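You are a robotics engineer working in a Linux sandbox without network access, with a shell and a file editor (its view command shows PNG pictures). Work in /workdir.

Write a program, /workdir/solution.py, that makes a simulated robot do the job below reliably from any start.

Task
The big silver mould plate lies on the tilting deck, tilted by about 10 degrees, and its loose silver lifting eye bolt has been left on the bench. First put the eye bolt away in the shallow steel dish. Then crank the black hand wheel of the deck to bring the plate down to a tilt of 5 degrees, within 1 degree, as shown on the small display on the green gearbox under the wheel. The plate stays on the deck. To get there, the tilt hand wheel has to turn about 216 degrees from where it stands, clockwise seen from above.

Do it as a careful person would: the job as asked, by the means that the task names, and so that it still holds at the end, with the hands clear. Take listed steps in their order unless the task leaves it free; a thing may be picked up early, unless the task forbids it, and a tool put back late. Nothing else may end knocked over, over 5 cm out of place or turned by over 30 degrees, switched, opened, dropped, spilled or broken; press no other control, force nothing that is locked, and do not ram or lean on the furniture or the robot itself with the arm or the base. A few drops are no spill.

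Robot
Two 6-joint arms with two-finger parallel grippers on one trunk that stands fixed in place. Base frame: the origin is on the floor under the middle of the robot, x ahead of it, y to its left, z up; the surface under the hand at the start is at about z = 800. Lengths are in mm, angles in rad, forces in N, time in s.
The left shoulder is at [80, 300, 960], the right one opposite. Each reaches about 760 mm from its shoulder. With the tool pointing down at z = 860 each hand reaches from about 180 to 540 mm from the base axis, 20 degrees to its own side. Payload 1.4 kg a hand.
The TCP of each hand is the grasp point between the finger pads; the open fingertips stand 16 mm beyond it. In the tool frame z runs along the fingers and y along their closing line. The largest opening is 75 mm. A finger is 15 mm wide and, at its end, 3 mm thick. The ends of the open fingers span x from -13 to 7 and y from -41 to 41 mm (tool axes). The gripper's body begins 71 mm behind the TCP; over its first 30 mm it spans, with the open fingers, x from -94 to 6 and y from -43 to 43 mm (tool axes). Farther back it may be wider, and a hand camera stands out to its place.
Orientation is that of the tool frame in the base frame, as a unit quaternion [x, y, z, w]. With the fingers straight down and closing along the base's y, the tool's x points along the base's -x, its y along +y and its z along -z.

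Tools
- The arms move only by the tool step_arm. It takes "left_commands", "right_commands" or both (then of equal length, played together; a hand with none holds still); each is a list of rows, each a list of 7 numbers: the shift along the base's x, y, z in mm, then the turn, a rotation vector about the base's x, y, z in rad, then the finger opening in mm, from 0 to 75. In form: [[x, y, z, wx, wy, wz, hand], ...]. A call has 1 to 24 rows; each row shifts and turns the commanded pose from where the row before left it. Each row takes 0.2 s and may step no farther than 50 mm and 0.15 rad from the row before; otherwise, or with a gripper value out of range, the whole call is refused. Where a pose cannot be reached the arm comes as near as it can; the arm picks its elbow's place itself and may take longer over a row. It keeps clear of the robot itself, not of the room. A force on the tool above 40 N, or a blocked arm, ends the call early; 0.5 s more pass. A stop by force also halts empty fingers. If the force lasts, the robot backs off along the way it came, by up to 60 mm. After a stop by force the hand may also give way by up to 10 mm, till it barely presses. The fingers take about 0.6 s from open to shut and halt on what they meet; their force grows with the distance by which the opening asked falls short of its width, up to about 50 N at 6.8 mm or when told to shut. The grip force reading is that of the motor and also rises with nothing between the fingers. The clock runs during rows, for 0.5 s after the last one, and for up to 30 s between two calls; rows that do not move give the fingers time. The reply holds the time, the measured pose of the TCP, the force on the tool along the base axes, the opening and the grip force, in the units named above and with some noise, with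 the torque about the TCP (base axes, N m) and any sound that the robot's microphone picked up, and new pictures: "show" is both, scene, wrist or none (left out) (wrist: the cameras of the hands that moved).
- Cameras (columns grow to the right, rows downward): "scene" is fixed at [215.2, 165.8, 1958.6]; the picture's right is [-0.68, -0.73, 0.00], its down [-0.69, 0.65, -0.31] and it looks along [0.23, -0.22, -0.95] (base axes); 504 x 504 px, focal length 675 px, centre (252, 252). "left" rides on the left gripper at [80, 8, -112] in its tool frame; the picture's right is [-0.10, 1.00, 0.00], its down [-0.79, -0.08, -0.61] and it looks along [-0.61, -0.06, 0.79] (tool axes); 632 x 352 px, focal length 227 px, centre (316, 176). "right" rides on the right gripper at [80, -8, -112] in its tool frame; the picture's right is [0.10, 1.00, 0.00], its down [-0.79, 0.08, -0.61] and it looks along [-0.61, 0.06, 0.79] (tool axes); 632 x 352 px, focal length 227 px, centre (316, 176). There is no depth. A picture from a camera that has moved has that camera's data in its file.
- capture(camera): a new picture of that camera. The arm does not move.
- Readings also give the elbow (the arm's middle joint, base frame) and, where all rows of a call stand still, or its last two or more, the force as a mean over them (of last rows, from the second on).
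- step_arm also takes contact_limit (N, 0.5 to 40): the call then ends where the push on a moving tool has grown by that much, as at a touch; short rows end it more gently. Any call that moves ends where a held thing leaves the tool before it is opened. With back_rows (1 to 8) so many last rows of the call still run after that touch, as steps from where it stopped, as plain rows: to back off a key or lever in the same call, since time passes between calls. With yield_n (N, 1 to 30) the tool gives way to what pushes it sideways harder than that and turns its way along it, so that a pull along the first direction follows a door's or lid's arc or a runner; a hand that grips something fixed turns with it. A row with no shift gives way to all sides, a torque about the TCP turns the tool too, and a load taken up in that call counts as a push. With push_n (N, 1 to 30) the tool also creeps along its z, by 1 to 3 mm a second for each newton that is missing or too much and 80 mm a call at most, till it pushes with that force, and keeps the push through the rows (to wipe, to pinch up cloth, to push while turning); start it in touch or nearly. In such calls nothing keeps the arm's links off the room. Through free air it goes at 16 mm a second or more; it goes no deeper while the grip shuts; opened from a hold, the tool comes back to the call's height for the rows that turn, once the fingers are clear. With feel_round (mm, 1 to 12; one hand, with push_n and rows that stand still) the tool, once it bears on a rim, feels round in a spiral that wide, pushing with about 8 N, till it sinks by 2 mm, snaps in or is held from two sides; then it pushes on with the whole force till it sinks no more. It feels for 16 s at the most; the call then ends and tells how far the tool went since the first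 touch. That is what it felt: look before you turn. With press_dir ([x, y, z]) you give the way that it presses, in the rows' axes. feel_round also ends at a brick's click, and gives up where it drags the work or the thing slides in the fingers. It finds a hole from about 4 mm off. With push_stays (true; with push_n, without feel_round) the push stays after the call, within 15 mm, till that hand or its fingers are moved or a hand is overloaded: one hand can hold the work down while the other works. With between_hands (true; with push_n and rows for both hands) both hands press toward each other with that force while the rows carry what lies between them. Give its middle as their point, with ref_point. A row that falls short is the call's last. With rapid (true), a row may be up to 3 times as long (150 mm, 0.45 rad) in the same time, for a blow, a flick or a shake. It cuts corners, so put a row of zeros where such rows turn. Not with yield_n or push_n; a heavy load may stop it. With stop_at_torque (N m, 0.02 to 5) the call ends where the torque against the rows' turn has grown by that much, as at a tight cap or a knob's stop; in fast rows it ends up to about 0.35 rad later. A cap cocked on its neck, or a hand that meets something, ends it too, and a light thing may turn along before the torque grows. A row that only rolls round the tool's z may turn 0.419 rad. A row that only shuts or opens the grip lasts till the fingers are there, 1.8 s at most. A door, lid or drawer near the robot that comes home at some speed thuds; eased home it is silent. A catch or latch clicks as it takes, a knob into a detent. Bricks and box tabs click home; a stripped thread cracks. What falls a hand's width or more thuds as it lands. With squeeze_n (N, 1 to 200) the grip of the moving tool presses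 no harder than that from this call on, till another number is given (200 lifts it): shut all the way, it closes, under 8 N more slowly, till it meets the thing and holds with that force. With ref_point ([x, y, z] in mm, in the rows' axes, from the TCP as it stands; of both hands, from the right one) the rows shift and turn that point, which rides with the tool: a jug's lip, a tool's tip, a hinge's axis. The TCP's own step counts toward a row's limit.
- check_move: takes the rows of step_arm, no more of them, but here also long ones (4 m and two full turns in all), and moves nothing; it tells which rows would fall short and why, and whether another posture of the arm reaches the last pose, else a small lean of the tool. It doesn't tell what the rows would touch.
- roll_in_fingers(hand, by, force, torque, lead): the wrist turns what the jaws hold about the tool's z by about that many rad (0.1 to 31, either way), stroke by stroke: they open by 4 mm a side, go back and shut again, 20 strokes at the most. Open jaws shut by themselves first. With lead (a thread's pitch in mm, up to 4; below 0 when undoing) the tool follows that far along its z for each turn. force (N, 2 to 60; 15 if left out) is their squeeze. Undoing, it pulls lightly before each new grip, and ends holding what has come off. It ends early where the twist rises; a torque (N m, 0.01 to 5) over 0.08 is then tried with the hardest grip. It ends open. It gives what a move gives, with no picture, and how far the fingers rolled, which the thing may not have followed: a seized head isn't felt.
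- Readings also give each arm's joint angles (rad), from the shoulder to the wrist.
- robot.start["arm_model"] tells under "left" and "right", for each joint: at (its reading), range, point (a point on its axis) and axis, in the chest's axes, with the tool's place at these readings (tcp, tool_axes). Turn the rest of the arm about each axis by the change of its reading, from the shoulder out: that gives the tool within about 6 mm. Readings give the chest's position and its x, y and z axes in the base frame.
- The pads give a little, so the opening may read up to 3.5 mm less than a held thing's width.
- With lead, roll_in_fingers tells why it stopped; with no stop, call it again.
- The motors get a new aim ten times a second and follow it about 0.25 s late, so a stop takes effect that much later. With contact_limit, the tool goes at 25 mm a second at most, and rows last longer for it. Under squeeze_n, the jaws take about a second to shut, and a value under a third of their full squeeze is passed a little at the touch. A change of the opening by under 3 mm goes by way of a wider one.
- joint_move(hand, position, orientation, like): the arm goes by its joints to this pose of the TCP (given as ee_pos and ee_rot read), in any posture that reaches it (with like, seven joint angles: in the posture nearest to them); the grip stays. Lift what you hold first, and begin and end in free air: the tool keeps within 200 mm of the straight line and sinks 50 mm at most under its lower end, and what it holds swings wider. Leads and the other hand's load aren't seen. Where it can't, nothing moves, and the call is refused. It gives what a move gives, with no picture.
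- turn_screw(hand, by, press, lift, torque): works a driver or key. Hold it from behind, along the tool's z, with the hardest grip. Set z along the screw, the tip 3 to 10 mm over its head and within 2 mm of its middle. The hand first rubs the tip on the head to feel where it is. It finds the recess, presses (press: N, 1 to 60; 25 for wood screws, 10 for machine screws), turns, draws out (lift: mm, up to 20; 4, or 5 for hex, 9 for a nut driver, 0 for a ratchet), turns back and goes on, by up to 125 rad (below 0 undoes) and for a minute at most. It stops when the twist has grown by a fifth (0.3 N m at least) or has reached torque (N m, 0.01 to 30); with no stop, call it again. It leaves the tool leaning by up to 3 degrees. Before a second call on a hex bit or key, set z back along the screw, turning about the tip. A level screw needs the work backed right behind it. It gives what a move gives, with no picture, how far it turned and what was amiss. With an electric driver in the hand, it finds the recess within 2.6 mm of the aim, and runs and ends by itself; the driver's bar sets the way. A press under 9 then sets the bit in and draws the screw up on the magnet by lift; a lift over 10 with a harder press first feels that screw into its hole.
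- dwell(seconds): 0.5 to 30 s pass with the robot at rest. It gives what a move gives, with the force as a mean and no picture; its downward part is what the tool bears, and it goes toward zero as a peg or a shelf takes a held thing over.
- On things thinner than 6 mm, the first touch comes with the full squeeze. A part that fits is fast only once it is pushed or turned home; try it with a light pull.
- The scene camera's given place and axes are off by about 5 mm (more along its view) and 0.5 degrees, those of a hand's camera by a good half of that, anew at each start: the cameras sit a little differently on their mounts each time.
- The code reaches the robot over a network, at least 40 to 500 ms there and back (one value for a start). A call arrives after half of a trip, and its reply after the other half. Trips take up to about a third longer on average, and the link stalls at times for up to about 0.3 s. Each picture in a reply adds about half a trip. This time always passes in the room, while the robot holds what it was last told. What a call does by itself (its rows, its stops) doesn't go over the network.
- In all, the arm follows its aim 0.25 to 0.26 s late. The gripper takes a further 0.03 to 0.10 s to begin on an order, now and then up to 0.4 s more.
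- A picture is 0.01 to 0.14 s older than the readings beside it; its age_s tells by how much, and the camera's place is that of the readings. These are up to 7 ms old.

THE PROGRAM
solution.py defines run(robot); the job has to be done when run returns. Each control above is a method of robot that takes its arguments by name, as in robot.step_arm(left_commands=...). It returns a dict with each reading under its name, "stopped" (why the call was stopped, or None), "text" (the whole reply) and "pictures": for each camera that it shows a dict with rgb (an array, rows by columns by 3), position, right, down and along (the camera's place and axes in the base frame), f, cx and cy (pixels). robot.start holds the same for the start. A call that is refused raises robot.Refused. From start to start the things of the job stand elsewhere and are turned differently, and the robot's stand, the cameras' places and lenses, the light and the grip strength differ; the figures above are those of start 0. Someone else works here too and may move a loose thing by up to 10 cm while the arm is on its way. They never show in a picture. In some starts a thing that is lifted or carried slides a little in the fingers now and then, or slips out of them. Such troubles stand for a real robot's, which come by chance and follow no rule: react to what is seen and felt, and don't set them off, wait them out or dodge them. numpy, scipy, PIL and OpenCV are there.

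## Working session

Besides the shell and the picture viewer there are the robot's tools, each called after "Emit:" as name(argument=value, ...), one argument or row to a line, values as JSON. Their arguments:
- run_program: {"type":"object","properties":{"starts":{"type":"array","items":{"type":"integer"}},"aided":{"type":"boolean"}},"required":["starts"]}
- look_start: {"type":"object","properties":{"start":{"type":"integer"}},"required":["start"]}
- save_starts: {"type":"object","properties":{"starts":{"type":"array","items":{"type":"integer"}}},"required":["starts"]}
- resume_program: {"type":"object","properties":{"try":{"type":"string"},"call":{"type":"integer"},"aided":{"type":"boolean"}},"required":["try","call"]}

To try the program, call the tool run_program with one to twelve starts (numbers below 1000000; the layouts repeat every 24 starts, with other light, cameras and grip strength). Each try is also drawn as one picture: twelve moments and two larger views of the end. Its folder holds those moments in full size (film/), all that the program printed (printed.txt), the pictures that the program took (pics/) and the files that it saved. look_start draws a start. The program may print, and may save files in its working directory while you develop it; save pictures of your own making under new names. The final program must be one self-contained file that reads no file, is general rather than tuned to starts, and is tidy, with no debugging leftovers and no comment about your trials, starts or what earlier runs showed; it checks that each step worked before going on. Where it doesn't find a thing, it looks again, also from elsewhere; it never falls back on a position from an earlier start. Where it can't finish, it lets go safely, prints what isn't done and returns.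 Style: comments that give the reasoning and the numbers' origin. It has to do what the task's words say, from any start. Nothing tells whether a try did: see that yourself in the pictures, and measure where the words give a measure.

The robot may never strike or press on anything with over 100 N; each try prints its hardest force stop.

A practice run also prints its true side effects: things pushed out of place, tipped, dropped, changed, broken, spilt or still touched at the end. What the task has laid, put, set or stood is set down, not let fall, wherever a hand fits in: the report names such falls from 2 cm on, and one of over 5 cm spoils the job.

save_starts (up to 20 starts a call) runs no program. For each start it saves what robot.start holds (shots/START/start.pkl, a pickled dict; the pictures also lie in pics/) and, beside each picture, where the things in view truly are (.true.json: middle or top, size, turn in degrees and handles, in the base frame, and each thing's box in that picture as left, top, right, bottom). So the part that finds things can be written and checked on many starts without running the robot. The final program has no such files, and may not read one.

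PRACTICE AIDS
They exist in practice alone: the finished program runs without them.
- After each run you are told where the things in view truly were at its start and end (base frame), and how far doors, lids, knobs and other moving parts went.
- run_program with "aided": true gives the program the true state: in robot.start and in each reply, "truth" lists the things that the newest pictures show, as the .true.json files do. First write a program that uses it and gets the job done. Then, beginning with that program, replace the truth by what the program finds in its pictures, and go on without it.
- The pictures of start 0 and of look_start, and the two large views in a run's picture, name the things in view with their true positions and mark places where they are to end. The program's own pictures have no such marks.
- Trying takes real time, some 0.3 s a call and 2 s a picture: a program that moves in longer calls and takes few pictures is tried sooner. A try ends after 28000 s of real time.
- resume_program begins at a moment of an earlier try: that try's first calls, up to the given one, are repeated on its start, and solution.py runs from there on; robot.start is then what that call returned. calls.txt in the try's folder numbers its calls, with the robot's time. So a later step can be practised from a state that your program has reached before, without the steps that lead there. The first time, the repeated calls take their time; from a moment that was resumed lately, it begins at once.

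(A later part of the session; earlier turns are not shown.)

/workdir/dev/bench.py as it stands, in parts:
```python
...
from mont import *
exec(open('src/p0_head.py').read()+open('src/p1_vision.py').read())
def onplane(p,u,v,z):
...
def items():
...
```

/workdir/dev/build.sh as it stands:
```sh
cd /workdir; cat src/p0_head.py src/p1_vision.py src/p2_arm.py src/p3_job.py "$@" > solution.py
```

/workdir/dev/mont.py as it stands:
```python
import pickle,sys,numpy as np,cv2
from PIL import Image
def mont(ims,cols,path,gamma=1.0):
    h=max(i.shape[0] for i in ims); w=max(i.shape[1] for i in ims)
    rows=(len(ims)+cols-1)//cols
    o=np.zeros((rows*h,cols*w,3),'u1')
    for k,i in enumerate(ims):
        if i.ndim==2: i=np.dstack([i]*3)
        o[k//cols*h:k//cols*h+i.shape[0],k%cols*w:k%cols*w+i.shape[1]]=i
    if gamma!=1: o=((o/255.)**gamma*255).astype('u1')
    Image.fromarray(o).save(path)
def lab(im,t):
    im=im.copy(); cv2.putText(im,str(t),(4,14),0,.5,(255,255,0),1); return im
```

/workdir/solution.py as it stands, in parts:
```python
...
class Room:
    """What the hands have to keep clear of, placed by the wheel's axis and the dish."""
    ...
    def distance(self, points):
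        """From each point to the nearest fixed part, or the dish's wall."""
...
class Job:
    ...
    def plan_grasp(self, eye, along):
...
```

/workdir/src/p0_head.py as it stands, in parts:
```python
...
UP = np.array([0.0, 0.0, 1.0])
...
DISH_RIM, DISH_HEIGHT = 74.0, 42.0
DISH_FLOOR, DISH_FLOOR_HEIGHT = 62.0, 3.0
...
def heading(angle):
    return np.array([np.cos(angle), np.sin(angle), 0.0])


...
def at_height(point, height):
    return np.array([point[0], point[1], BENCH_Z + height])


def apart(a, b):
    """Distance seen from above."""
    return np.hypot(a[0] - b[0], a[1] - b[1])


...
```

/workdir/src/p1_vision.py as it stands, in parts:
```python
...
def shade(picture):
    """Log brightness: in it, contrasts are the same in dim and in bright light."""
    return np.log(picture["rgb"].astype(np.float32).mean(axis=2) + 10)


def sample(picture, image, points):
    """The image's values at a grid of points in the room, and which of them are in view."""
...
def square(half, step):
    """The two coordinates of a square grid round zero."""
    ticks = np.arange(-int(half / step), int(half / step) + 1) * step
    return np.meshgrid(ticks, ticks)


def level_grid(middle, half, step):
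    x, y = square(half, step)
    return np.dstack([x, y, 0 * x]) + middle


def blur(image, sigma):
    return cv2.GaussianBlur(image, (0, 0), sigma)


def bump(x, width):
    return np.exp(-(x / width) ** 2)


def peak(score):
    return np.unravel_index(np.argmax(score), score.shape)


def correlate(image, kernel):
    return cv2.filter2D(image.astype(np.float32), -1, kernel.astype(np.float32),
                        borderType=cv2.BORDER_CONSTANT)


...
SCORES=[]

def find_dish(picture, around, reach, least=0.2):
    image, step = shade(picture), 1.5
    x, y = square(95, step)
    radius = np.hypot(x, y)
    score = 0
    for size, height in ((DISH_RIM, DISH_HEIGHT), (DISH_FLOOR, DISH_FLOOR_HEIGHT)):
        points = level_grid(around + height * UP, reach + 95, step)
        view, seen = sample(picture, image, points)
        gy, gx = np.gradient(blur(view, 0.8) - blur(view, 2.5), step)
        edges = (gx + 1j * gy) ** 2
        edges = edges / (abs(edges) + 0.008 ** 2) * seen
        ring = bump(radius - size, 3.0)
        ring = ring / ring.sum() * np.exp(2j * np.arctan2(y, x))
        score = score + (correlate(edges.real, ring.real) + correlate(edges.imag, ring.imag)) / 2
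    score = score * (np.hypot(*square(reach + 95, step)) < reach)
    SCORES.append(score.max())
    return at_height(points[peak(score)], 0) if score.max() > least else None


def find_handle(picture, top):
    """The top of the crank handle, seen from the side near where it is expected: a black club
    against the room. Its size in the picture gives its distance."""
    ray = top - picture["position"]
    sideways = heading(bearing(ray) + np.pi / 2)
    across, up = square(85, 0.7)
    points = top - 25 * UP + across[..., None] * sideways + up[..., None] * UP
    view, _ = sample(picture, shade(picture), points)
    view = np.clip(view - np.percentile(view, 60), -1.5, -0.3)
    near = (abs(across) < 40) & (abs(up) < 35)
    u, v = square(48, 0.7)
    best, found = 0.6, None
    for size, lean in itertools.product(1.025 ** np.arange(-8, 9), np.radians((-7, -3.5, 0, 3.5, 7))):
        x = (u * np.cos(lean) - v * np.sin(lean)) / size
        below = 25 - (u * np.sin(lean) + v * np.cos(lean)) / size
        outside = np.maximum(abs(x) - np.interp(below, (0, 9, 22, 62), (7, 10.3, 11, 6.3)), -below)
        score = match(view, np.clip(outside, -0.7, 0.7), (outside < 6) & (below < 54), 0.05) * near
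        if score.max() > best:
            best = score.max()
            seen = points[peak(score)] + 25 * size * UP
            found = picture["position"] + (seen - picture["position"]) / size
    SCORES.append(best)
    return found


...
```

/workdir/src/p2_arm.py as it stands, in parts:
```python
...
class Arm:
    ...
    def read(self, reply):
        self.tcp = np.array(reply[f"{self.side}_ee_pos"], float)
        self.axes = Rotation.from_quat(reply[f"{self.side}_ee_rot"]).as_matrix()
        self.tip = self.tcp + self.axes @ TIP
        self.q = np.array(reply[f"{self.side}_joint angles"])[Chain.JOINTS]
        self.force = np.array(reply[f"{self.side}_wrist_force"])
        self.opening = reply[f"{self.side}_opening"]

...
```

View /workdir/view/a.png

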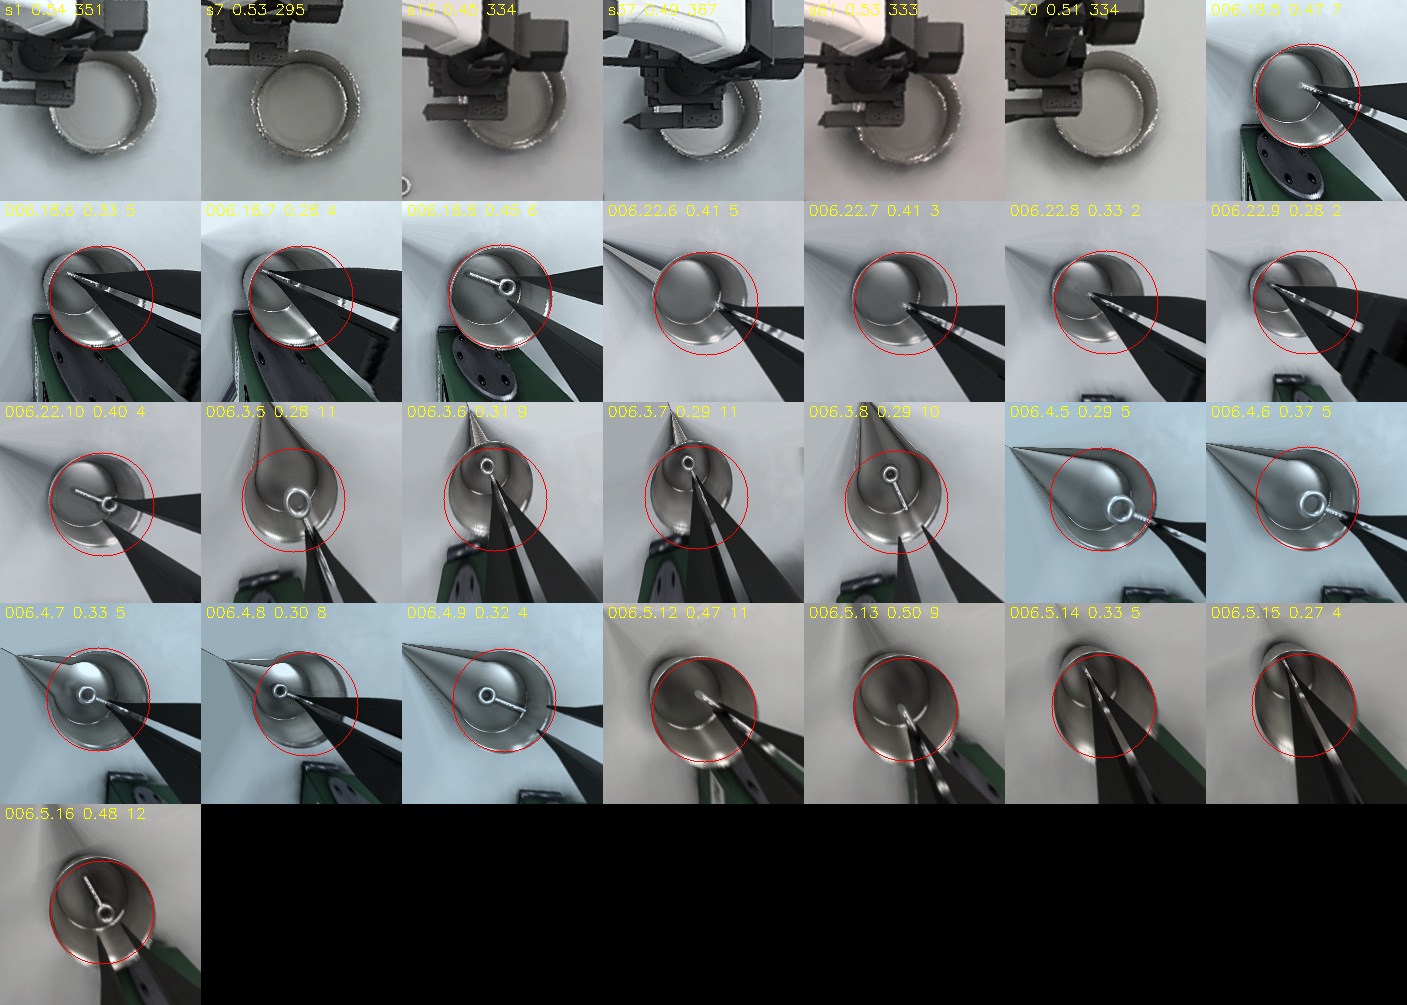

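```bash
cd /workdir && python3 - <<'EOF'
s=open('src/p1_vision.py').read()
i=s.index('def find_dish'); j=s.index('def find_handle')
s=s[:i]+'''def find_dish(picture, around, reach, rises=(0,), least=0.22):
    """The middle of the dish, which stands level with around or higher by one of the rises: edges
    that run along two circles, its rim and its floor. None if it isn't seen."""
    image, step = shade(picture), 1.5
    x, y = square(95, step)
    best, found = least, None
    for rise in rises:
        score = 0
        for size, height in ((DISH_RIM, DISH_HEIGHT), (DISH_FLOOR, 3)):
            points = level_grid(around + (rise + height) * UP, reach + 95, step)
            view, seen = sample(picture, image, points)
            # The outlines of black things (wheel, fingers) are not the dish's.
            seen &= cv2.erode(view, np.ones((7, 7))) > np.percentile(view[seen], 75) - DARK
            gy, gx = np.gradient(blur(view, 0.8) - blur(view, 2.5), step)
            edges = (gx + 1j * gy) ** 2         # squared: light to dark counts as dark to light
            edges = edges / (abs(edges) + 0.008 ** 2) * seen
            ring = bump(np.hypot(x, y) - size, 3.0)
            ring = ring / ring.sum() * np.exp(2j * np.arctan2(y, x))
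            score = score + (correlate(edges.real, ring.real) + correlate(edges.imag, ring.imag)) / 2
        score = score * (np.hypot(*square(reach + 95, step)) < reach)
        if score.max() > best:
            best, found = score.max(), at_height(points[peak(score)], 0)
            info = rise
    SCORES.append(best)
    return found
DARK=1.0

'''+s[j:]
open('src/p1_vision.py','w').write(s)
EOF
cat > dev/c2.py <<'EOF'
import bench
from bench import *
I=[x for x in items() if 'steel parts dish' in x[3] and (x[1]=='scene' or x[5]=='place_bolt')]
def off(p,d,reach,around,rises):
    # best score away from the dish
    best=0
    for a in np.arange(0,6.28,1.05):
        find_dish(p,np.r_[d[:2],around[2]]+110*heading(a),65,rises,0); best=max(best,SCORES[-1])
    return best
for dark in(.8,1.0,1.2):
    bench.DARK=dark; sc=[];bad=[];hs=[]
    for n,c,p,t,loc,tag in I:
        d=np.array(t['steel parts dish']['centre'])
        if c=='scene':
            f=find_dish(p,at_height((500,-150),0),330,(0,),0); sc.append(SCORES[-1])
            if apart(f,d)>28: bad.append((n,round(SCORES[-1],2)))
        else:
            around=np.r_[d[:2],loc['bench']]; f=find_dish(p,around,130,(-24,-16,-8,0,8,16),0); s=SCORES[-1]
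            hs.append((n,round(s,2),round(apart(f,d)),round(off(p,d,130,around,(-16,0)),2)))
    print(dark,np.percentile(sc,[0,5,10,50,90]).round(2),bad); print(' '.join(f'{a}:{b:.2f}/{c}/{d:.2f}' for a,b,c,d in hs))
EOF
time python3 dev/c2.py
```

```text
0.8 [0.13 0.19 0.21 0.29 0.38] [('s7', np.float32(0.16)), ('s13', np.float32(0.14)), ('s23', np.float32(0.13))]
006.18.5:0.14/20/0.11 006.18.6:0.12/14/0.09 006.18.7:0.11/15/0.14 006.18.8:0.11/22/0.09 006.22.6:0.23/23/0.10 006.22.7:0.19/27/0.11 006.22.8:0.18/4/0.11 006.22.9:0.18/7/0.11 006.22.10:0.20/26/0.11 006.3.5:0.19/12/0.14 006.3.6:0.18/16/0.09 006.3.7:0.18/17/0.11 006.3.8:0.20/14/0.12 006.4.5:0.15/8/0.14 006.4.6:0.18/14/0.16 006.4.7:0.16/7/0.13 006.4.8:0.14/5/0.10 006.4.9:0.17/14/0.12 006.5.12:0.15/6/0.13 006.5.13:0.19/6/0.12 006.5.14:0.16/6/0.11 006.5.15:0.18/8/0.13 006.5.16:0.19/5/0.13
1.0 [0.19 0.28 0.32 0.4  0.56] []
006.18.5:0.18/12/0.11 006.18.6:0.18/12/0.12 006.18.7:0.18/12/0.18 006.18.8:0.19/8/0.11 006.22.6:0.39/14/0.10 006.22.7:0.37/13/0.11 006.22.8:0.32/26/0.12 006.22.9:0.27/21/0.12 006.22.10:0.38/13/0.11 006.3.5:0.22/14/0.17 006.3.6:0.22/15/0.16 006.3.7:0.21/14/0.14 006.3.8:0.25/14/0.15 006.4.5:0.29/20/0.13 006.4.6:0.34/7/0.16 006.4.7:0.23/5/0.14 006.4.8:0.21/5/0.11 006.4.9:0.31/17/0.13 006.5.12:0.22/8/0.20 006.5.13:0.28/4/0.20 006.5.14:0.22/2/0.17 006.5.15:0.23/5/0.21 006.5.16:0.27/8/0.20
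1.2 [0.23 0.34 0.39 0.5  0.58] []
006.18.5:0.30/5/0.12 006.18.6:0.23/11/0.14 006.18.7:0.21/11/0.20 006.18.8:0.30/6/0.13 006.22.6:0.47/12/0.12 006.22.7:0.51/10/0.11 006.22.8:0.42/12/0.12 006.22.9:0.32/11/0.13 006.22.10:0.51/9/0.11 006.3.5:0.26/13/0.17 006.3.6:0.27/10/0.18 006.3.7:0.27/10/0.15 006.3.8:0.31/13/0.17 006.4.5:0.33/10/0.13 006.4.6:0.39/8/0.17 006.4.7:0.37/8/0.14 006.4.8:0.32/9/0.10 006.4.9:0.37/8/0.14 006.5.12:0.33/6/0.30 006.5.13:0.39/8/0.24 006.5.14:0.30/2/0.23 006.5.15:0.28/5/0.25 006.5.16:0.41/8/0.24
real	1m20.205s
user	1m17.755s
sys	0m3.669s
```

```bash
cd /workdir && python3 - <<'EOF'
s=open('src/p1_vision.py').read()
s=s.replace('''            # The outlines of black things (wheel, fingers) are not the dish's.
            seen &= cv2.erode(view, np.ones((7, 7))) > np.percentile(view[seen], 75) - DARK
''','').replace('''        score = score * (np.hypot(*square(reach + 95, step)) < reach)
        if score.max() > best:
            best, found = score.max(), at_height(points[peak(score)], 0)
            info = rise
''','''        # The hand wheel is as round and as large, but black inside.
        inside = np.hypot(x, y) < DISH_FLOOR
        light = correlate(view > np.percentile(view[seen], 75) - DARK, inside / inside.sum())
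        score = score * (light > 0.3) * (np.hypot(*square(reach + 95, step)) < reach)
        if score.max() > best:
            best, found = score.max(), at_height(points[peak(score)], 0)
''')
open('src/p1_vision.py','w').write(s)
EOF
sed -i 's/in(.8,1.0,1.2)/in(1.0,1.2)/' dev/c2.py; time python3 dev/c2.py
```

```text
1.0 [0.26 0.45 0.5  0.57 0.64] [('s37', np.float32(0.26))]
006.18.5:0.48/8/0.18 006.18.6:0.35/7/0.18 006.18.7:0.32/7/0.21 006.18.8:0.49/6/0.23 006.22.6:0.54/11/0.16 006.22.7:0.50/7/0.17 006.22.8:0.44/9/0.14 006.22.9:0.37/10/0.16 006.22.10:0.49/7/0.16 006.3.5:0.32/11/0.16 006.3.6:0.33/8/0.18 006.3.7:0.32/10/0.21 006.3.8:0.35/9/0.18 006.4.5:0.33/14/0.18 006.4.6:0.42/8/0.18 006.4.7:0.39/7/0.16 006.4.8:0.36/8/0.20 006.4.9:0.38/12/0.16 006.5.12:0.47/11/0.28 006.5.13:0.50/9/0.24 006.5.14:0.33/5/0.17 006.5.15:0.27/4/0.17 006.5.16:0.50/8/0.24
1.2 [0.26 0.45 0.5  0.57 0.64] [('s37', np.float32(0.26))]
006.18.5:0.48/8/0.18 006.18.6:0.35/7/0.18 006.18.7:0.32/7/0.21 006.18.8:0.49/6/0.23 006.22.6:0.54/11/0.16 006.22.7:0.50/7/0.17 006.22.8:0.44/9/0.14 006.22.9:0.37/10/0.16 006.22.10:0.49/7/0.16 006.3.5:0.32/11/0.16 006.3.6:0.33/8/0.18 006.3.7:0.32/10/0.21 006.3.8:0.35/9/0.18 006.4.5:0.33/14/0.18 006.4.6:0.42/8/0.18 006.4.7:0.39/7/0.16 006.4.8:0.36/8/0.20 006.4.9:0.38/12/0.16 006.5.12:0.47/11/0.28 006.5.13:0.50/9/0.24 006.5.14:0.33/5/0.17 006.5.15:0.27/4/0.17 006.5.16:0.50/8/0.24
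real	0m57.218s
user	0m55.608s
sys	0m2.431s
```

```bash
cd /workdir && sh dev/build.sh && grep -h "truly, at" -r runs/006*/ 2>/dev/null | head -3; python3 - <<'EOF'
import pickle,glob,numpy as np
for f in sorted(glob.glob('runs/006*/log.pkl')):
    last=None
    for l in pickle.load(open(f,'rb'))[1:]:
        b=[t for t in l[1].get('truth',[]) if t['name']=='eye bolt']
        if b and (b[0]['centre'],b[0]['yaw'])!=last and l[0] in('survey','pick_bolt','stow_bolt'): last=(b[0]['centre'],b[0]['yaw']); print(f[9:-8],l[0],last,round(l[2].get('bench',0)))
EOF
grep -h "^touch\|^place" runs/006*/printed.txt | cut -c1-150
cat > dev/k4.py <<'EOF'
import pickle,sys,time,json,io,contextlib; sys.path.insert(0,'/workdir')
from solution import *
np.set_printoptions(precision=2,suppress=True,linewidth=170)
st=pickle.load(open('shots/22/start.pkl','rb'))
class R: start=st
job=Job(R); rng=np.random.default_rng(0)
for s in range(24):
    t={x['name']:x for x in json.load(open(f'shots/{s}/pics/000_scene.true.json'))['things']}
    w=np.array(t['tilt hand wheel']['pivot']); job.room=Room(w); job.room.dish=at_height(t['steel parts dish']['centre'],0); job.handle=at_height(w+[6,-60,0],287)
    b=np.array(t['eye bolt']['centre']); out=[]
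    for k in range(9):
        for _ in range(50):
            c=b+(k>0)*rng.uniform(50,100)*heading(rng.uniform(0,7)); y=np.radians(t['eye bolt']['yaw'])+(k>0)*rng.uniform(-.3,.3)
            if c[0]>w[0]-320 and job.room.distance(c[None])[0]>45 and apart(c,job.room.dish)>110: break
        f=io.StringIO()
        with contextlib.redirect_stdout(f): p=job.plan_grasp(c-26.5*heading(y),y)
        cost=float(f.getvalue().split()[-1]); out.append(f'{cost:.0f}'+(f'({c[0]:.0f},{c[1]:.0f})' if cost>35 else '')+(f'/p{p[4]}' if p is not None and k==0 else ''))
    print(s,w[:2],b[:2],job.room.dish[:2],*out)
EOF
python3 dev/k4.py
```

```text
start18 survey ([382.0, -160.0, 804.0], 142.0) 0
start18 stow_bolt ([554.0, -130.0, 818.0], -160.0) 0
start22 survey ([340.0, -45.0, 804.0], -140.0) 0
start22 stow_bolt ([567.0, -299.0, 818.0], -158.0) 0
start3 survey ([273.0, 19.0, 804.0], 146.0) 0
start3 stow_bolt ([582.0, -116.0, 818.0], 69.0) 0
start4 survey ([329.0, -8.0, 804.0], 30.0) 0
start4 stow_bolt ([409.0, -156.0, 818.0], 18.0) 0
start5 survey ([266.0, 21.0, 804.0], -127.0) 0
start5 stow_bolt ([444.0, -17.0, 818.0], -120.0) 0
start6 survey ([282.0, -63.0, 804.0], -4.0) 0
start6 stow_bolt ([407.0, -73.0, 818.0], 4.0) 0
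place [ 539.5 -136.2  805.6    0.3    0.3] tip [ 536.1 -135.7  871.3] dish [ 551. -120.  800.] 0.465319 6.4
touch True [ 541.2 -135.5  816.4] [0.  0.8 2. ]
place [ 556.2 -307.9  808.5    0.4    0.3] tip [ 555.1 -308.4  874.8] dish [ 552.5 -301.5  800. ] 0.41785327 6.3
place [ 544.2 -305.   808.5    0.4    0.3] tip [ 542.5 -305.4  869.6] dish [ 549.5 -301.5  800. ] 0.41511655 6.3
touch True [ 547.7 -305.3  816.7] [-1.4  0.   3.5]
place [ 577.7 -114.   808.8    1.1    0.5] tip [ 578.8 -113.9  873.4] dish [ 563. -129.  800.] 0.26736745 6.3
touch True [ 582.6 -112.8  824.4] [-4.5 -0.4  1.1]
place [ 431.7 -146.1  806.7    0.4    0.3] tip [ 433.5 -146.4  873.9] dish [ 401. -162.  800.] 0.2881683 6.1
place [ 421.3 -153.8  806.7    0.4    0.3] tip [ 422.9 -153.7  872.5] dish [ 398.  -166.5  800. ] 0.3669975 6.1
touch True [ 429.9 -150.3  816. ] [-1.4 -1.   1.6]
place [428.7 -39.9 813.5   0.6   0.5] tip [426.7 -40.7 877.6] dish [438.5 -12.  800. ] 0.47403654 6.4
place [432.5 -22.4 813.5   1.1   0.5] tip [430.9 -23.  878.6] dish [440. -12. 800.] 0.49152538 6.4
touch True [438.1 -18.7 824.4] [-1.6 -1.1  1.4]
0 [545.  65.] [ 334. -109.] [ 587. -233.] 3/p0.35 4 4 3 3 3 2 3 3
1 [595.  65.] [459. -53.] [ 564. -268.] 4/p0.35 4 3 33 3 4 17 9 69(520,-62)
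2 [595.  65.] [ 326. -104.] [556. -65.] 10/p0.63 11 11 11 11 16 10 16 12
3 [545. 115.] [273.  19.] [ 573. -127.] 4/p0.35 3 3 3 4 4 3 4 3
4 [545.  65.] [329.  -8.] [ 396. -162.] 1/p0.35 1 2 10 2 16 12 1 2
5 [545. 115.] [266.  21.] [438. -22.] 3/p0.5 3 3 3 4 4 23 3 4
6 [595.  65.] [282. -63.] [425. -65.] 2/p0.35 3 2 6 10 3 10 2 18
7 [595.  65.] [354. -32.] [ 534. -201.] 3/p0.35 2 3 3 4 4 3 8 3
8 [595.  65.] [346. -24.] [556. -80.] 5/p0.5 5 5 5 15 5 5 5 5
9 [595.  65.] [283. -70.] [ 563. -183.] 2/p0.35 2 2 1 1 2 3 2 1
10 [545.  15.] [ 282. -114.] [ 458. -195.] 2/p0.35 10 6 10 9 2 2 4 25
11 [595.  65.] [329. -96.] [ 486. -135.] 1/p0.35 1 23 1 1 1 1 1 5
12 [595.  15.] [ 286. -110.] [ 455. -107.] 5/p0.35 4 5 4 4 5 14 7 12
13 [595.  15.] [ 354. -190.] [ 520. -290.] 2/p0.35 3 3 2 3 2 2 3 2
14 [595. 115.] [280.  60.] [ 549. -151.] 2/p0.35 2 2 2 2 3 2 2 2
15 [545.  15.] [265. -78.] [ 490. -159.] 3/p0.35 3 3 3 3 3 3 3 3
16 [595.  15.] [301. -89.] [ 460. -197.] 3/p0.35 4 4 3 3 3 4 3 3
17 [595. 115.] [385.  49.] [ 399. -129.] 3/p0.35 30 7 14 152(438,124) 3 2 inf(458,102) 12
18 [545.  15.] [ 382. -160.] [ 547. -115.] 13/p0.35 16 17 14 14 20 13 13 16
19 [595.  15.] [340. -47.] [ 380. -219.] 2/p0.35 2 2 3 4 5 2 3 3
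20 [595.  15.] [ 281. -106.] [429. -69.] 6/p0.5 8 6 6 6 6 6 8 6
21 [545. 115.] [353.  28.] [ 362. -132.] 2/p0.35 2 9 14 4 1 13 7 2
22 [645.  15.] [340. -45.] [ 548. -304.] 1/p0.35 1 1 1 1 1 1 1 1
23 [545. 115.] [330. -16.] [ 522. -225.] 1/p0.35 1 1 1 1 2 1 1 1
```

```bash
cd /workdir && ls && ls src dev && cat dev/build.sh && cat src/p0_head.py && cat src/p1_vision.py
```

```text
dev
pics
runs
shots
solution.py
src
start0
view
dev:
b1.py
b2.py
b3.py
base.py
bench.py
build.sh
c1.py
c2.py
d1.py
d2.py
d3.py
e1.py
e2.py
e3.py
e4.py
e5.py
e6.py
e7.py
e8.py
e8w.py
e9.py
e9w.py
k1.py
k2.py
k3.py
k4.py
kin.py
lcd.pkl
model22.py
mont.py
overview.py
t1.py
t2.py
t3.py
t4.py
t5.py
t6.py
t7.py
t8.py
vis0.py
wrap.py

src:
p0_head.py
p1_vision.py
p2_arm.py
p3_job.py
vision.py
cd /workdir; cat src/p0_head.py src/p1_vision.py src/p2_arm.py src/p3_job.py "$@" > solution.py
"""Put the eye bolt into the steel dish, then crank the tilting deck to 5 degrees.

Lengths are in mm, angles in rad unless named as degrees, forces in N; all in the base frame.
The scene camera finds things to about 2 cm. The arms' readings are off by some degrees, so every
grasp is finished with the hand's own camera, which is right relative to the fingers, and heights
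are found by touch.
"""
import itertools

import cv2
import numpy as np
from scipy.spatial.transform import Rotation

GOAL_TILT = 5.0             # degrees, from the task
WHEEL_PER_TILT = 48.0       # the gearbox's label reads "7.5 degrees / turn"
BENCH_Z = 800.0
UP = np.array([0.0, 0.0, 1.0])

# Sizes of the things. Heights are over the bench.
EYE_RADIUS = 11.7           # to the middle of the eye's 8 mm wire
BOLT_MIDDLE = 26.5          # from the eye's centre: the bolt is 85 long, the eye 32 across
BOLT_GRIP = 41.0            # from the eye's centre: mid-shank, where a finger is clear of the eye
DISH_RIM, DISH_HEIGHT = 74.0, 42.0
DISH_FLOOR, DISH_FLOOR_HEIGHT = 62.0, 3.0
WHEEL_RADIUS, WHEEL_HEIGHT = 76.0, 210.0
HUB_HEIGHT = 228.0          # the bright nut in the wheel's middle
CRANK_RADIUS = 60.0
HANDLE_HEIGHT = 287.0       # the bright screw on top of the handle
DISPLAY_OFFSET = np.array([-85.0, 0.0])     # from the wheel's axis; it faces the robot
DISPLAY_HEIGHT = 68.0

TIP = np.array([-2.0, 0.0, 16.0])           # between the fingertips, in the tool frame


class Unfinished(Exception):
    """A step that can't be done, even after trying again."""


def heading(angle):
    return np.array([np.cos(angle), np.sin(angle), 0.0])


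def bearing(vector):
    return np.arctan2(vector[1], vector[0])


def wrap(angle, period=2 * np.pi):
    return (angle + period / 2) % period - period / 2


def at_height(point, height):
    return np.array([point[0], point[1], BENCH_Z + height])


def apart(a, b):
    """Distance seen from above."""
    return np.hypot(a[0] - b[0], a[1] - b[1])


def rotation(vector):
    return cv2.Rodrigues(np.asarray(vector, float))[0]


def rotation_between(old, new):
    return Rotation.from_matrix(new @ old.T).as_rotvec()


# -------------------------------------------------------------------------------------- seeing

def shade(picture):
    """Log brightness: in it, contrasts are the same in dim and in bright light."""
    return np.log(picture["rgb"].astype(np.float32).mean(axis=2) + 10)


def sample(picture, image, points):
    """The image's values at a grid of points in the room, and which of them are in view."""
    ray = points - picture["position"]
    scale = picture["f"] / np.maximum(ray @ picture["along"], 1.0)
    u = (picture["cx"] - 0.5 + scale * (ray @ picture["right"])).clip(-9, 2000).astype(np.float32)
    v = (picture["cy"] - 0.5 + scale * (ray @ picture["down"])).clip(-9, 2000).astype(np.float32)
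    seen = (u >= 0) & (v >= 0) & (u <= image.shape[1] - 1) & (v <= image.shape[0] - 1)
    return cv2.remap(image, u, v, cv2.INTER_LINEAR, borderMode=cv2.BORDER_REPLICATE), seen


def square(half, step):
    """The two coordinates of a square grid round zero."""
    ticks = np.arange(-int(half / step), int(half / step) + 1) * step
    return np.meshgrid(ticks, ticks)


def level_grid(middle, half, step):
    x, y = square(half, step)
    return np.dstack([x, y, 0 * x]) + middle


def blur(image, sigma):
    return cv2.GaussianBlur(image, (0, 0), sigma)


def bump(x, width):
    return np.exp(-(x / width) ** 2)


def peak(score):
    return np.unravel_index(np.argmax(score), score.shape)


def correlate(image, kernel):
    return cv2.filter2D(image.astype(np.float32), -1, kernel.astype(np.float32),
                        borderType=cv2.BORDER_CONSTANT)


def match(image, pattern, inside, noise):
    """Normalised correlation with a pattern; contrast under the noise level counts for little."""
    weight = inside / inside.sum()
    pattern = pattern - (weight * pattern).sum()
    pattern = pattern / np.sqrt((weight * pattern ** 2).sum())
    variance = correlate(image ** 2, weight) - correlate(image, weight) ** 2
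    return correlate(image, weight * pattern) / np.sqrt(np.maximum(variance, 0) + noise ** 2)


def find_wheel(picture):
    """The wheel's axis and the top of its handle, from above: a black disc with a bright nut in
    its middle, and a bright screw one crank radius from that. None if they aren't seen."""
    image = shade(picture)
    points = level_grid(at_height((550, 0), WHEEL_HEIGHT), 400, 2.0)
    view, seen = sample(picture, image, points)
    radius = np.hypot(*square(90, 2.0))
    light = np.clip(view - np.percentile(view[seen], 75), -1.0, -0.3)
    disc = match(light, radius > WHEEL_RADIUS, (radius > 16) & (radius < 88), 0.05)
    nut = match(view, radius < 7, radius < 40, 0.05)
    score = np.minimum(cv2.dilate(disc, np.ones((7, 7))), nut) * seen
    if score.max() < 0.5:
        return None

    def spots(middle, height, half, size):
        near = level_grid(at_height(middle, height), half, 0.5)
        r = np.hypot(*square(12, 0.5))
        return near, match(sample(picture, image, near)[0], bump(r, size), r < 1.8 * size, 0.1)

    near, score = spots(points[peak(score)], HUB_HEIGHT, 30, 6.5)
    hub = near[peak(score)]
    near, score = spots(hub, HANDLE_HEIGHT, 100, 5.0)
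    score *= bump(np.linalg.norm((near - hub)[..., :2], axis=2) - CRANK_RADIUS, 12)
    return (hub, near[peak(score)]) if score.max() > 0.35 else None


def wire(distance, width):
    """Shade across round steel of that width: a highlight between two dark flanks."""
    return bump(distance, 0.27 * width) - 0.7 * bump(abs(distance) - 0.52 * width, 0.23 * width)


def find_bolt(picture, around, reach, expected=None):
    """The centre of the bolt's eye and the way its shank points, in the level plane of around,
    or None. A fainter sight is enough where it agrees with the expected one."""
    points = level_grid(around, reach + 70, 1.0)
    view, seen = sample(picture, shade(picture), points)
    ridges = np.clip(blur(view, 1.0) - blur(view, 3.0), -0.2, 0.2) * seen
    radius = np.hypot(*square(22, 1.0))
    eyes = match(ridges, wire(radius - EYE_RADIUS, 8), radius < 22, 0.02)
    eyes *= (eyes == cv2.dilate(eyes, np.ones((9, 9)))) & (np.hypot(*square(reach + 70, 1.0)) < reach)

    along, across = (grid.ravel() for grid in np.meshgrid(np.arange(20, 64, 2), np.arange(-10, 11)))
    profiles = np.array([wire(across, 6), wire(across, 8)]).T       # sharp and soft pictures
    profiles = (profiles - profiles.mean(axis=0)) / profiles.std(axis=0) / len(across)
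    yaws = np.radians(np.arange(0.0, 360.0, 2))

    def strips(row, column, farther):
        spots = column + 1j * row + np.outer(np.exp(1j * yaws), along + farther + 1j * across)
        return cv2.remap(ridges, np.float32(spots.real), np.float32(spots.imag), cv2.INTER_LINEAR)

    best, found = 0.52, None
    for index in np.argsort(-eyes, axis=None)[:15]:
        place = np.unravel_index(index, eyes.shape)
        # A line that goes on beyond the shank's end is an edge of something else.
        near, beyond = strips(*place, 0), strips(*place, 56)
        shanks = (near @ profiles - 0.5 * np.maximum(beyond @ profiles, 0)).max(axis=1)
        score = np.sqrt(np.maximum(eyes[place] * shanks / np.hypot(near.std(axis=1), 0.02), 0))
        if expected and apart(points[place], expected[0]) < 35:
            score += 0.14 * (abs(wrap(yaws - expected[1])) < 0.35)
        if score.max() > best:
            best, found = score.max(), (points[place], yaws[score.argmax()])
    SCORES.append(best)
    return found
SCORES=[]

def find_dish(picture, around, reach, rises=(0,), least=0.22):
    """The middle of the dish, which stands level with around or higher by one of the rises: edges
    that run along two circles, its rim and its floor. None if it isn't seen."""
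    image, step = shade(picture), 1.5
    x, y = square(95, step)
    best, found = least, None
    for rise in rises:
        score = 0
        for size, height in ((DISH_RIM, DISH_HEIGHT), (DISH_FLOOR, 3)):
            points = level_grid(around + (rise + height) * UP, reach + 95, step)
            view, seen = sample(picture, image, points)
            gy, gx = np.gradient(blur(view, 0.8) - blur(view, 2.5), step)
            edges = (gx + 1j * gy) ** 2         # squared: light to dark counts as dark to light
            edges = edges / (abs(edges) + 0.008 ** 2) * seen
            ring = bump(np.hypot(x, y) - size, 3.0)
            ring = ring / ring.sum() * np.exp(2j * np.arctan2(y, x))
            score = score + (correlate(edges.real, ring.real) + correlate(edges.imag, ring.imag)) / 2
        # The hand wheel is as round and as large, but black inside.
        inside = np.hypot(x, y) < DISH_FLOOR
        light = correlate(view > np.percentile(view[seen], 75) - DARK, inside / inside.sum())
        score = score * (light > 0.3) * (np.hypot(*square(reach + 95, step)) < reach)
        if score.max() > best:
            best, found = score.max(), at_height(points[peak(score)], 0)
    SCORES.append(best)
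    return found
DARK=1.0

def find_handle(picture, top):
    """The top of the crank handle, seen from the side near where it is expected: a black club
    against the room. Its size in the picture gives its distance."""
    ray = top - picture["position"]
    sideways = heading(bearing(ray) + np.pi / 2)
    across, up = square(85, 0.7)
    points = top - 25 * UP + across[..., None] * sideways + up[..., None] * UP
    view, _ = sample(picture, shade(picture), points)
    view = np.clip(view - np.percentile(view, 60), -1.5, -0.3)
    near = (abs(across) < 40) & (abs(up) < 35)
    u, v = square(48, 0.7)
    best, found = 0.6, None
    for size, lean in itertools.product(1.025 ** np.arange(-8, 9), np.radians((-7, -3.5, 0, 3.5, 7))):
        x = (u * np.cos(lean) - v * np.sin(lean)) / size
        below = 25 - (u * np.sin(lean) + v * np.cos(lean)) / size
        outside = np.maximum(abs(x) - np.interp(below, (0, 9, 22, 62), (7, 10.3, 11, 6.3)), -below)
        score = match(view, np.clip(outside, -0.7, 0.7), (outside < 6) & (below < 54), 0.05) * near
        if score.max() > best:
            best = score.max()
            seen = points[peak(score)] + 25 * size * UP
            found = picture["position"] + (seen - picture["position"]) / size
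    SCORES.append(best)
    return found


# The display's digits from 0 to 9, each 10 by 12 cells of 2 mm.
DIGITS = (
    "..+####+.....+##+.....+#####....######.......###...+#######...+#####..+########...+#####....+####+..",
    "..##++##+...####+....+##++##+..+##++##+.....+###...+##+++++...###+##+..########..+##++##+..+##+###+.",
    ".+#+..+#+..+#+##+....##+..+##..##+..+##.....####...##+.......+##..+++.......+#+..##+..+##..##+..+##.",
    ".##+..+##..+..##+.........+##.......+##....##+##...##+.......##+...........+##...##+..+##..##...+##.",
    ".##+..+##.....##+.........##+......+##....+#+.##...######+...##.+#++.......##+...+##..##+..##...+##.",
    ".##...+##.....##+........###.....+###.....#+..##...#######+..#######+.....+##.....+####+...##+..###.",
    ".##...+##.....##+.......###.......####...##...##...+++..+##..###..###.....##+....+##++##+..+#######.",
    ".##...+##.....##+.....+##+..........+##.+#+..+##+.......+##..##+..+##....+##.....##...+##...+##++##.",
    ".##+..+#+.....##+....+##+......++...+##.#########+......+##..##+..+##....##+....+##...+##.......+##.",
    ".##+..##+.....##+....###......+##+..+##.+++++###+.+##+..###..##+..+##....##.....+##+..+##..+#+..##+.",
    ".+######...########.+########..#######+......+##...#######+..+######+...+##......###++##+..#######..",
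    "..+###+....########.+########..+#####+.......+##...+#####+....+####+....+##......+#####+...+#####+..",
)


def read_display(picture, middle):
    """The tilt in degrees that the display near middle shows, or None if it can't be made out."""
    image = picture["rgb"].mean(axis=2).astype(np.float32) / 255
    cells = np.array([["#+.".index(cell) / 2 for cell in row] for row in DIGITS], np.float32)
    glyphs = np.hsplit(blur(cv2.resize(cells, None, fx=2, fy=2), 0.5), 10)

    # A pale window, 75 by 30 in a black frame, that reads "d.d" and a degree sign.
    x, y = square(42, 1.0)
    window = ((abs(x) < 37.5) & (abs(y) < 15)) * (1 - bump(np.hypot(x + 7, y - 9.5), 3)
                                                  - bump(np.hypot(x - 24.5, y + 7) - 4, 1.3))
    columns = (10, 39)
    for column in columns:
        window[30:54, column:column + 20] *= np.mean(glyphs, axis=0)

    x, y = square(90, 1.0)
    best, face = 0.6, None
    for size, lean in itertools.product(1.04 ** np.arange(-5, 6), np.radians(np.arange(-12, 9, 3))):
        turned = size * rotation([lean, 0, 0])
        points = middle - x[..., None] * turned[:, 1] - y[..., None] * turned[:, 2]
        view = sample(picture, image, points)[0]
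        score = match(view, window[23:62], np.ones((39, 85)), 0.01)[42:-42, 42:-42]
        if score.max() > best:
            row, column = peak(score)
            best, face = score.max(), view[row + 27:row + 57, column:column + 85]
    if face is None:
        return None
    tenths = 0
    for column in columns:
        scores = [cv2.matchTemplate(face[:, column - 3:column + 23], glyph, cv2.TM_CCOEFF_NORMED).max()
                  for glyph in glyphs]
        second, first = np.sort(scores)[-2:]
        SCORES.append((best, first, first - second))
        if first < 0.75 or first - second < 0.03:
            return None
        tenths = 10 * tenths + int(np.argmax(scores))
    return tenths / 10
```

```bash
cd /workdir && cat src/p2_arm.py
```

```text
# ------------------------------------------------------------------------------------ the arms

def stance(tip, yaw, pitch):
    """A pose with level jaws: where the fingertips are, the way the hand's camera faces, and how
    far the fingers are swung forward from straight down."""
    return np.array([*tip, yaw, pitch], float)


def raised(pose, by):
    return pose + [0, 0, by, 0, 0]


def tool_pose(pose):
    """TCP and tool axes of a stance."""
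    axes = rotation(pose[3] * UP) @ rotation([0, -pose[4], 0]) @ np.diag([-1.0, 1.0, -1.0])
    return pose[:3] - axes @ TIP, axes


def between(first, last, shift, turn):
    """Stances after first up to last, in steps of at most that shift and turn."""
    change = last - first
    n = int(max(np.linalg.norm(change[:3]) / shift, np.linalg.norm(change[3:]) / turn)) + 1
    return [first + change * k / n for k in range(1, n + 1)]


class Chain:
    """Kinematics of one arm, from the robot's own model of it."""
    JOINTS = [0, 1, 3, 4, 5, 6]     # the model's third joint is a fixed stand-in
    STIFFNESS = np.array([80e3, 80e3, 80e3, 20e3, 10e3, 10e3])     # N mm per rad of lag

    def __init__(self, start, side):
        model, chest = start["arm_model"][side], np.array(start["chest position"])
        self.home, self.limits, points, axes = (
            np.array(model[key])[self.JOINTS] for key in ("at", "range", "point", "axis"))
        self.points = points + chest
        self.axes = axes / np.linalg.norm(axes, axis=1, keepdims=True)
        self.tcp = np.array(model["tcp"]) + chest
        self.tool = Rotation.from_matrix(np.array(model["tool_axes"]).T).as_matrix()

    def pressing(self, q, force):
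        """The command at which the soft joints, held at q, press with that force at the TCP."""
        return self.forward(q + self.forward(q)[3][:3].T @ force / self.STIFFNESS)[:2]

    def forward(self, q):
        """TCP, tool axes, a point on each joint's axis, and the Jacobian (shift over turn)."""
        turn, shift, points, axes = np.eye(3), np.zeros(3), [], []
        for point, axis, angle in zip(self.points, self.axes, q - self.home):
            points.append(turn @ point + shift)
            axes.append(turn @ axis)
            turn = turn @ rotation(axis * angle)
            shift = points[-1] - turn @ point
        tcp, points, axes = turn @ self.tcp + shift, np.array(points), np.array(axes)
        return tcp, turn @ self.tool, points, np.vstack([np.cross(axes, tcp - points).T, axes.T])

    def inverse(self, tcp, axes, q=None):
        """Joint angles for a pose by damped Newton steps, or None if it is out of reach."""
        q = self.home if q is None else q
        weight = np.array([1, 1, 1, 200, 200, 200])     # a turn counts at the hand's length
        for _ in range(25):
            now, now_axes, _, jacobian = self.forward(q)
            error = weight * np.r_[tcp - now, rotation_between(now_axes, axes)]
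            if np.linalg.norm(error) < 0.5:
                return q
            jacobian = weight[:, None] * jacobian
            step = np.linalg.solve(jacobian.T @ jacobian + 100 * np.eye(6), jacobian.T @ error)
            q = np.clip(q + step * min(1, 0.5 / abs(step).max()), *self.limits.T)
        return None

    def slack(self, q):
        """How far the nearest joint is from its stop. The elbow (third) needs more room than the
        others: nearly straight, it takes a large angle to gain a little reach."""
        room = np.minimum(q - self.limits[:, 0], self.limits[:, 1] - q)
        return (room - [0, 0, 0.3, 0, 0, 0]).min()

    def spheres(self, q, opening):
        """Centres and radii of balls that cover fingers, gripper, camera, wrist and forearm."""
        tcp, axes, points, _ = self.forward(q)
        balls = [(-45, 0, -120, 32), (-45, 0, -160, 32), (80, 0, -112, 22), (30, 0, -112, 10)]
        for side, (x, out, z, radius) in itertools.product((1, -1), (
                (-3, 1, 11, 5), (-14, 3, -2, 8), (0, 3, -2, 7), (-28, 6, -22, 12),
                (-3, 6, -22, 10), (-50, 9, -45, 15), (-74, 12, -68, 20), (-12, 12, -68, 20))):
            balls.append((x, side * (opening / 2 + out), z, radius))
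        balls = np.array(balls, float)
        wrist = tcp + axes @ [-45, 0, -165]
        links = [wrist + 1.4 * (points[4] - wrist), points[3], (2 * points[3] + points[2]) / 3]
        return np.vstack([tcp + balls[:, :3] @ axes.T, links]), np.r_[balls[:, 3], 38, 42, 40]


class Arm:
    """One arm: its readings, and the pose it is commanded to, which the rows are counted from."""

    def __init__(self, robot, side):
        self.robot, self.side = robot, side
        self.chain = Chain(robot.start, side)
        self.grip = 75.0
        self.read(robot.start)
        self.aim = self.tcp, self.axes
        self.pose = self.read_stance()

    def read(self, reply):
        self.tcp = np.array(reply[f"{self.side}_ee_pos"], float)
        self.axes = Rotation.from_quat(reply[f"{self.side}_ee_rot"]).as_matrix()
        self.tip = self.tcp + self.axes @ TIP
        self.q = np.array(reply[f"{self.side}_joint angles"])[Chain.JOINTS]
        self.force = np.array(reply[f"{self.side}_wrist_force"])
        self.opening = reply[f"{self.side}_opening"]

    def read_stance(self):
        yaw = bearing(self.axes[:, 1]) - np.pi / 2
        outward = self.outward(self.tip)
        pitch = np.arctan2(self.axes[:, 2] @ heading(yaw), -self.axes[2, 2])
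        return stance(self.tip, outward + wrap(yaw - outward), pitch)

    def outward(self, point):
        """The yaw at which the hand faces straight away from its shoulder."""
        return bearing(point - self.chain.points[0])

    def follow(self, poses, **options):
        """A row for each (TCP, axes), more where one would be too long. False after a stop."""
        rows = []
        for tcp, axes in poses:
            shift, turn = tcp - self.aim[0], rotation_between(self.aim[1], axes)
            n = int(max(np.linalg.norm(shift) / 48, np.linalg.norm(turn) / 0.145)) + 1
            rows += [[*(shift / n).tolist(), *(turn / n).tolist(), float(self.grip)]] * n
            self.aim = tcp, axes
        for first in range(0, len(rows), 24):
            reply = self.robot.step_arm(**{f"{self.side}_commands": rows[first:first + 24]}, **options)
            self.read(reply)
            if reply["stopped"]:
                # A stop leaves the command about where the tool has got to.
                print(f"{self.side} arm: {reply['stopped']}")
                self.aim, self.pose = (self.tcp, self.axes), self.read_stance()
                return False
        return True

    def move(self, *stances, speed=150.0):
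        """Straight lines through the stances, at that many mm/s (a row takes 0.2 s)."""
        path = []
        for goal in stances:
            path += between(self.pose, goal, speed * 0.2, 0.12)
            self.pose = goal
        return self.follow([tool_pose(pose) for pose in path])

    def shift(self, by, speed=75.0):
        return self.move(self.pose + [*by, 0, 0], speed=speed)

    def settle(self, tip, within=2.5):
        """The soft joints come to rest off their command: add what is missing to it."""
        for _ in range(3):
            if np.linalg.norm(tip - self.tip) < within:
                break
            if not self.shift(np.clip(0.8 * (tip - self.tip), -12, 12)):
                return False
        return True

    def set_grip(self, opening, **options):
        self.grip = opening
        self.follow([self.aim] * 3, **options)

    def look(self):
        return self.robot.capture(camera=self.side)["pictures"][self.side]

    def touch_down(self, lowest):
        """Sinks in 4 mm steps until the tool stays behind. The arm gives 1 N or less for each mm,
        so this is gentler and surer than the force reading with its friction. Then the command is
        taken back to a bare touch. False if nothing was met above lowest."""
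        behind = 0.0
        while self.tip[2] > lowest:
            before = self.tip[2]
            if not self.shift(-4 * UP):
                return False
            sunk = before - self.tip[2]
            behind = behind + 4 - sunk if sunk < 1.5 else 0.0
            if behind > 10 or (behind > 2.5 and self.force[2] > 6.5):
                return self.shift((behind - 2) * UP)
        return False


# ------------------------------------------------------------------------------ keeping clear

class Room:
    """What the hands have to keep clear of, placed by the wheel's axis and the dish."""

    def __init__(self, wheel):
        self.wheel = wheel
        self.dish = None

    def distance(self, points):
        """From each point to the nearest fixed part, or the dish's wall."""
        local = points - at_height(self.wheel, 0)
        gaps = []
        for low, high in (((-90, -60, 0), (55, 60, 108)),           # gearbox
                          ((-90, 40, 0), (560, 900, 80)),           # deck and its base
                          ((-50, 98, 0), (560, 850, 190)),          # mould plate: its foot,
                          ((-20, 98, 0), (560, 850, 235)),          # the corner by the wheel
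                          ((-50, 200, 0), (560, 850, 235)),         # and the one beyond
                          ((90, 98, 0), (560, 850, 320))):          # its raised back
            outside = np.maximum(low - local, local - high)
            gaps.append(np.linalg.norm(np.maximum(outside, 0), axis=1)
                        + np.minimum(outside.max(axis=1), 0))
        radius, height = np.hypot(local[:, 0], local[:, 1]), local[:, 2]
        gaps.append(np.hypot(np.maximum(radius - 20, 0), np.maximum(height - HUB_HEIGHT, 0)))
        gaps.append(np.hypot(np.maximum(radius - WHEEL_RADIUS, 0),
                             np.maximum(abs(height - WHEEL_HEIGHT + 5) - 10, 0)))
        if self.dish is not None:
            wall = np.clip(height, 0, DISH_HEIGHT)
            radius = np.linalg.norm((points - self.dish)[:, :2], axis=1)
            gaps.append(np.hypot(radius - np.interp(wall, (0, DISH_HEIGHT), (DISH_FLOOR, DISH_RIM)),
                                 height - wall))
        return np.min(gaps, axis=0)

    def clearance(self, arm, stances, opening, handle=None):
        """Least gap between arm and room over the stances, and least slack of the joints."""
        gap, slack, q = np.inf, np.inf, None
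        for pose in stances:
            q = arm.chain.inverse(*tool_pose(pose), q)
            if q is None:
                return -np.inf, -np.inf
            centres, radii = arm.chain.spheres(q, opening)
            gaps = self.distance(centres)
            if handle is not None:
                axis = np.clip(centres[:, 2], BENCH_Z + WHEEL_HEIGHT, handle[2])[:, None] * UP
                gaps = np.minimum(gaps, np.linalg.norm(centres - axis - handle * [1, 1, 0], axis=1) - 11)
            gap, slack = min(gap, (gaps - radii).min()), min(slack, arm.chain.slack(q))
        return gap, slack
```

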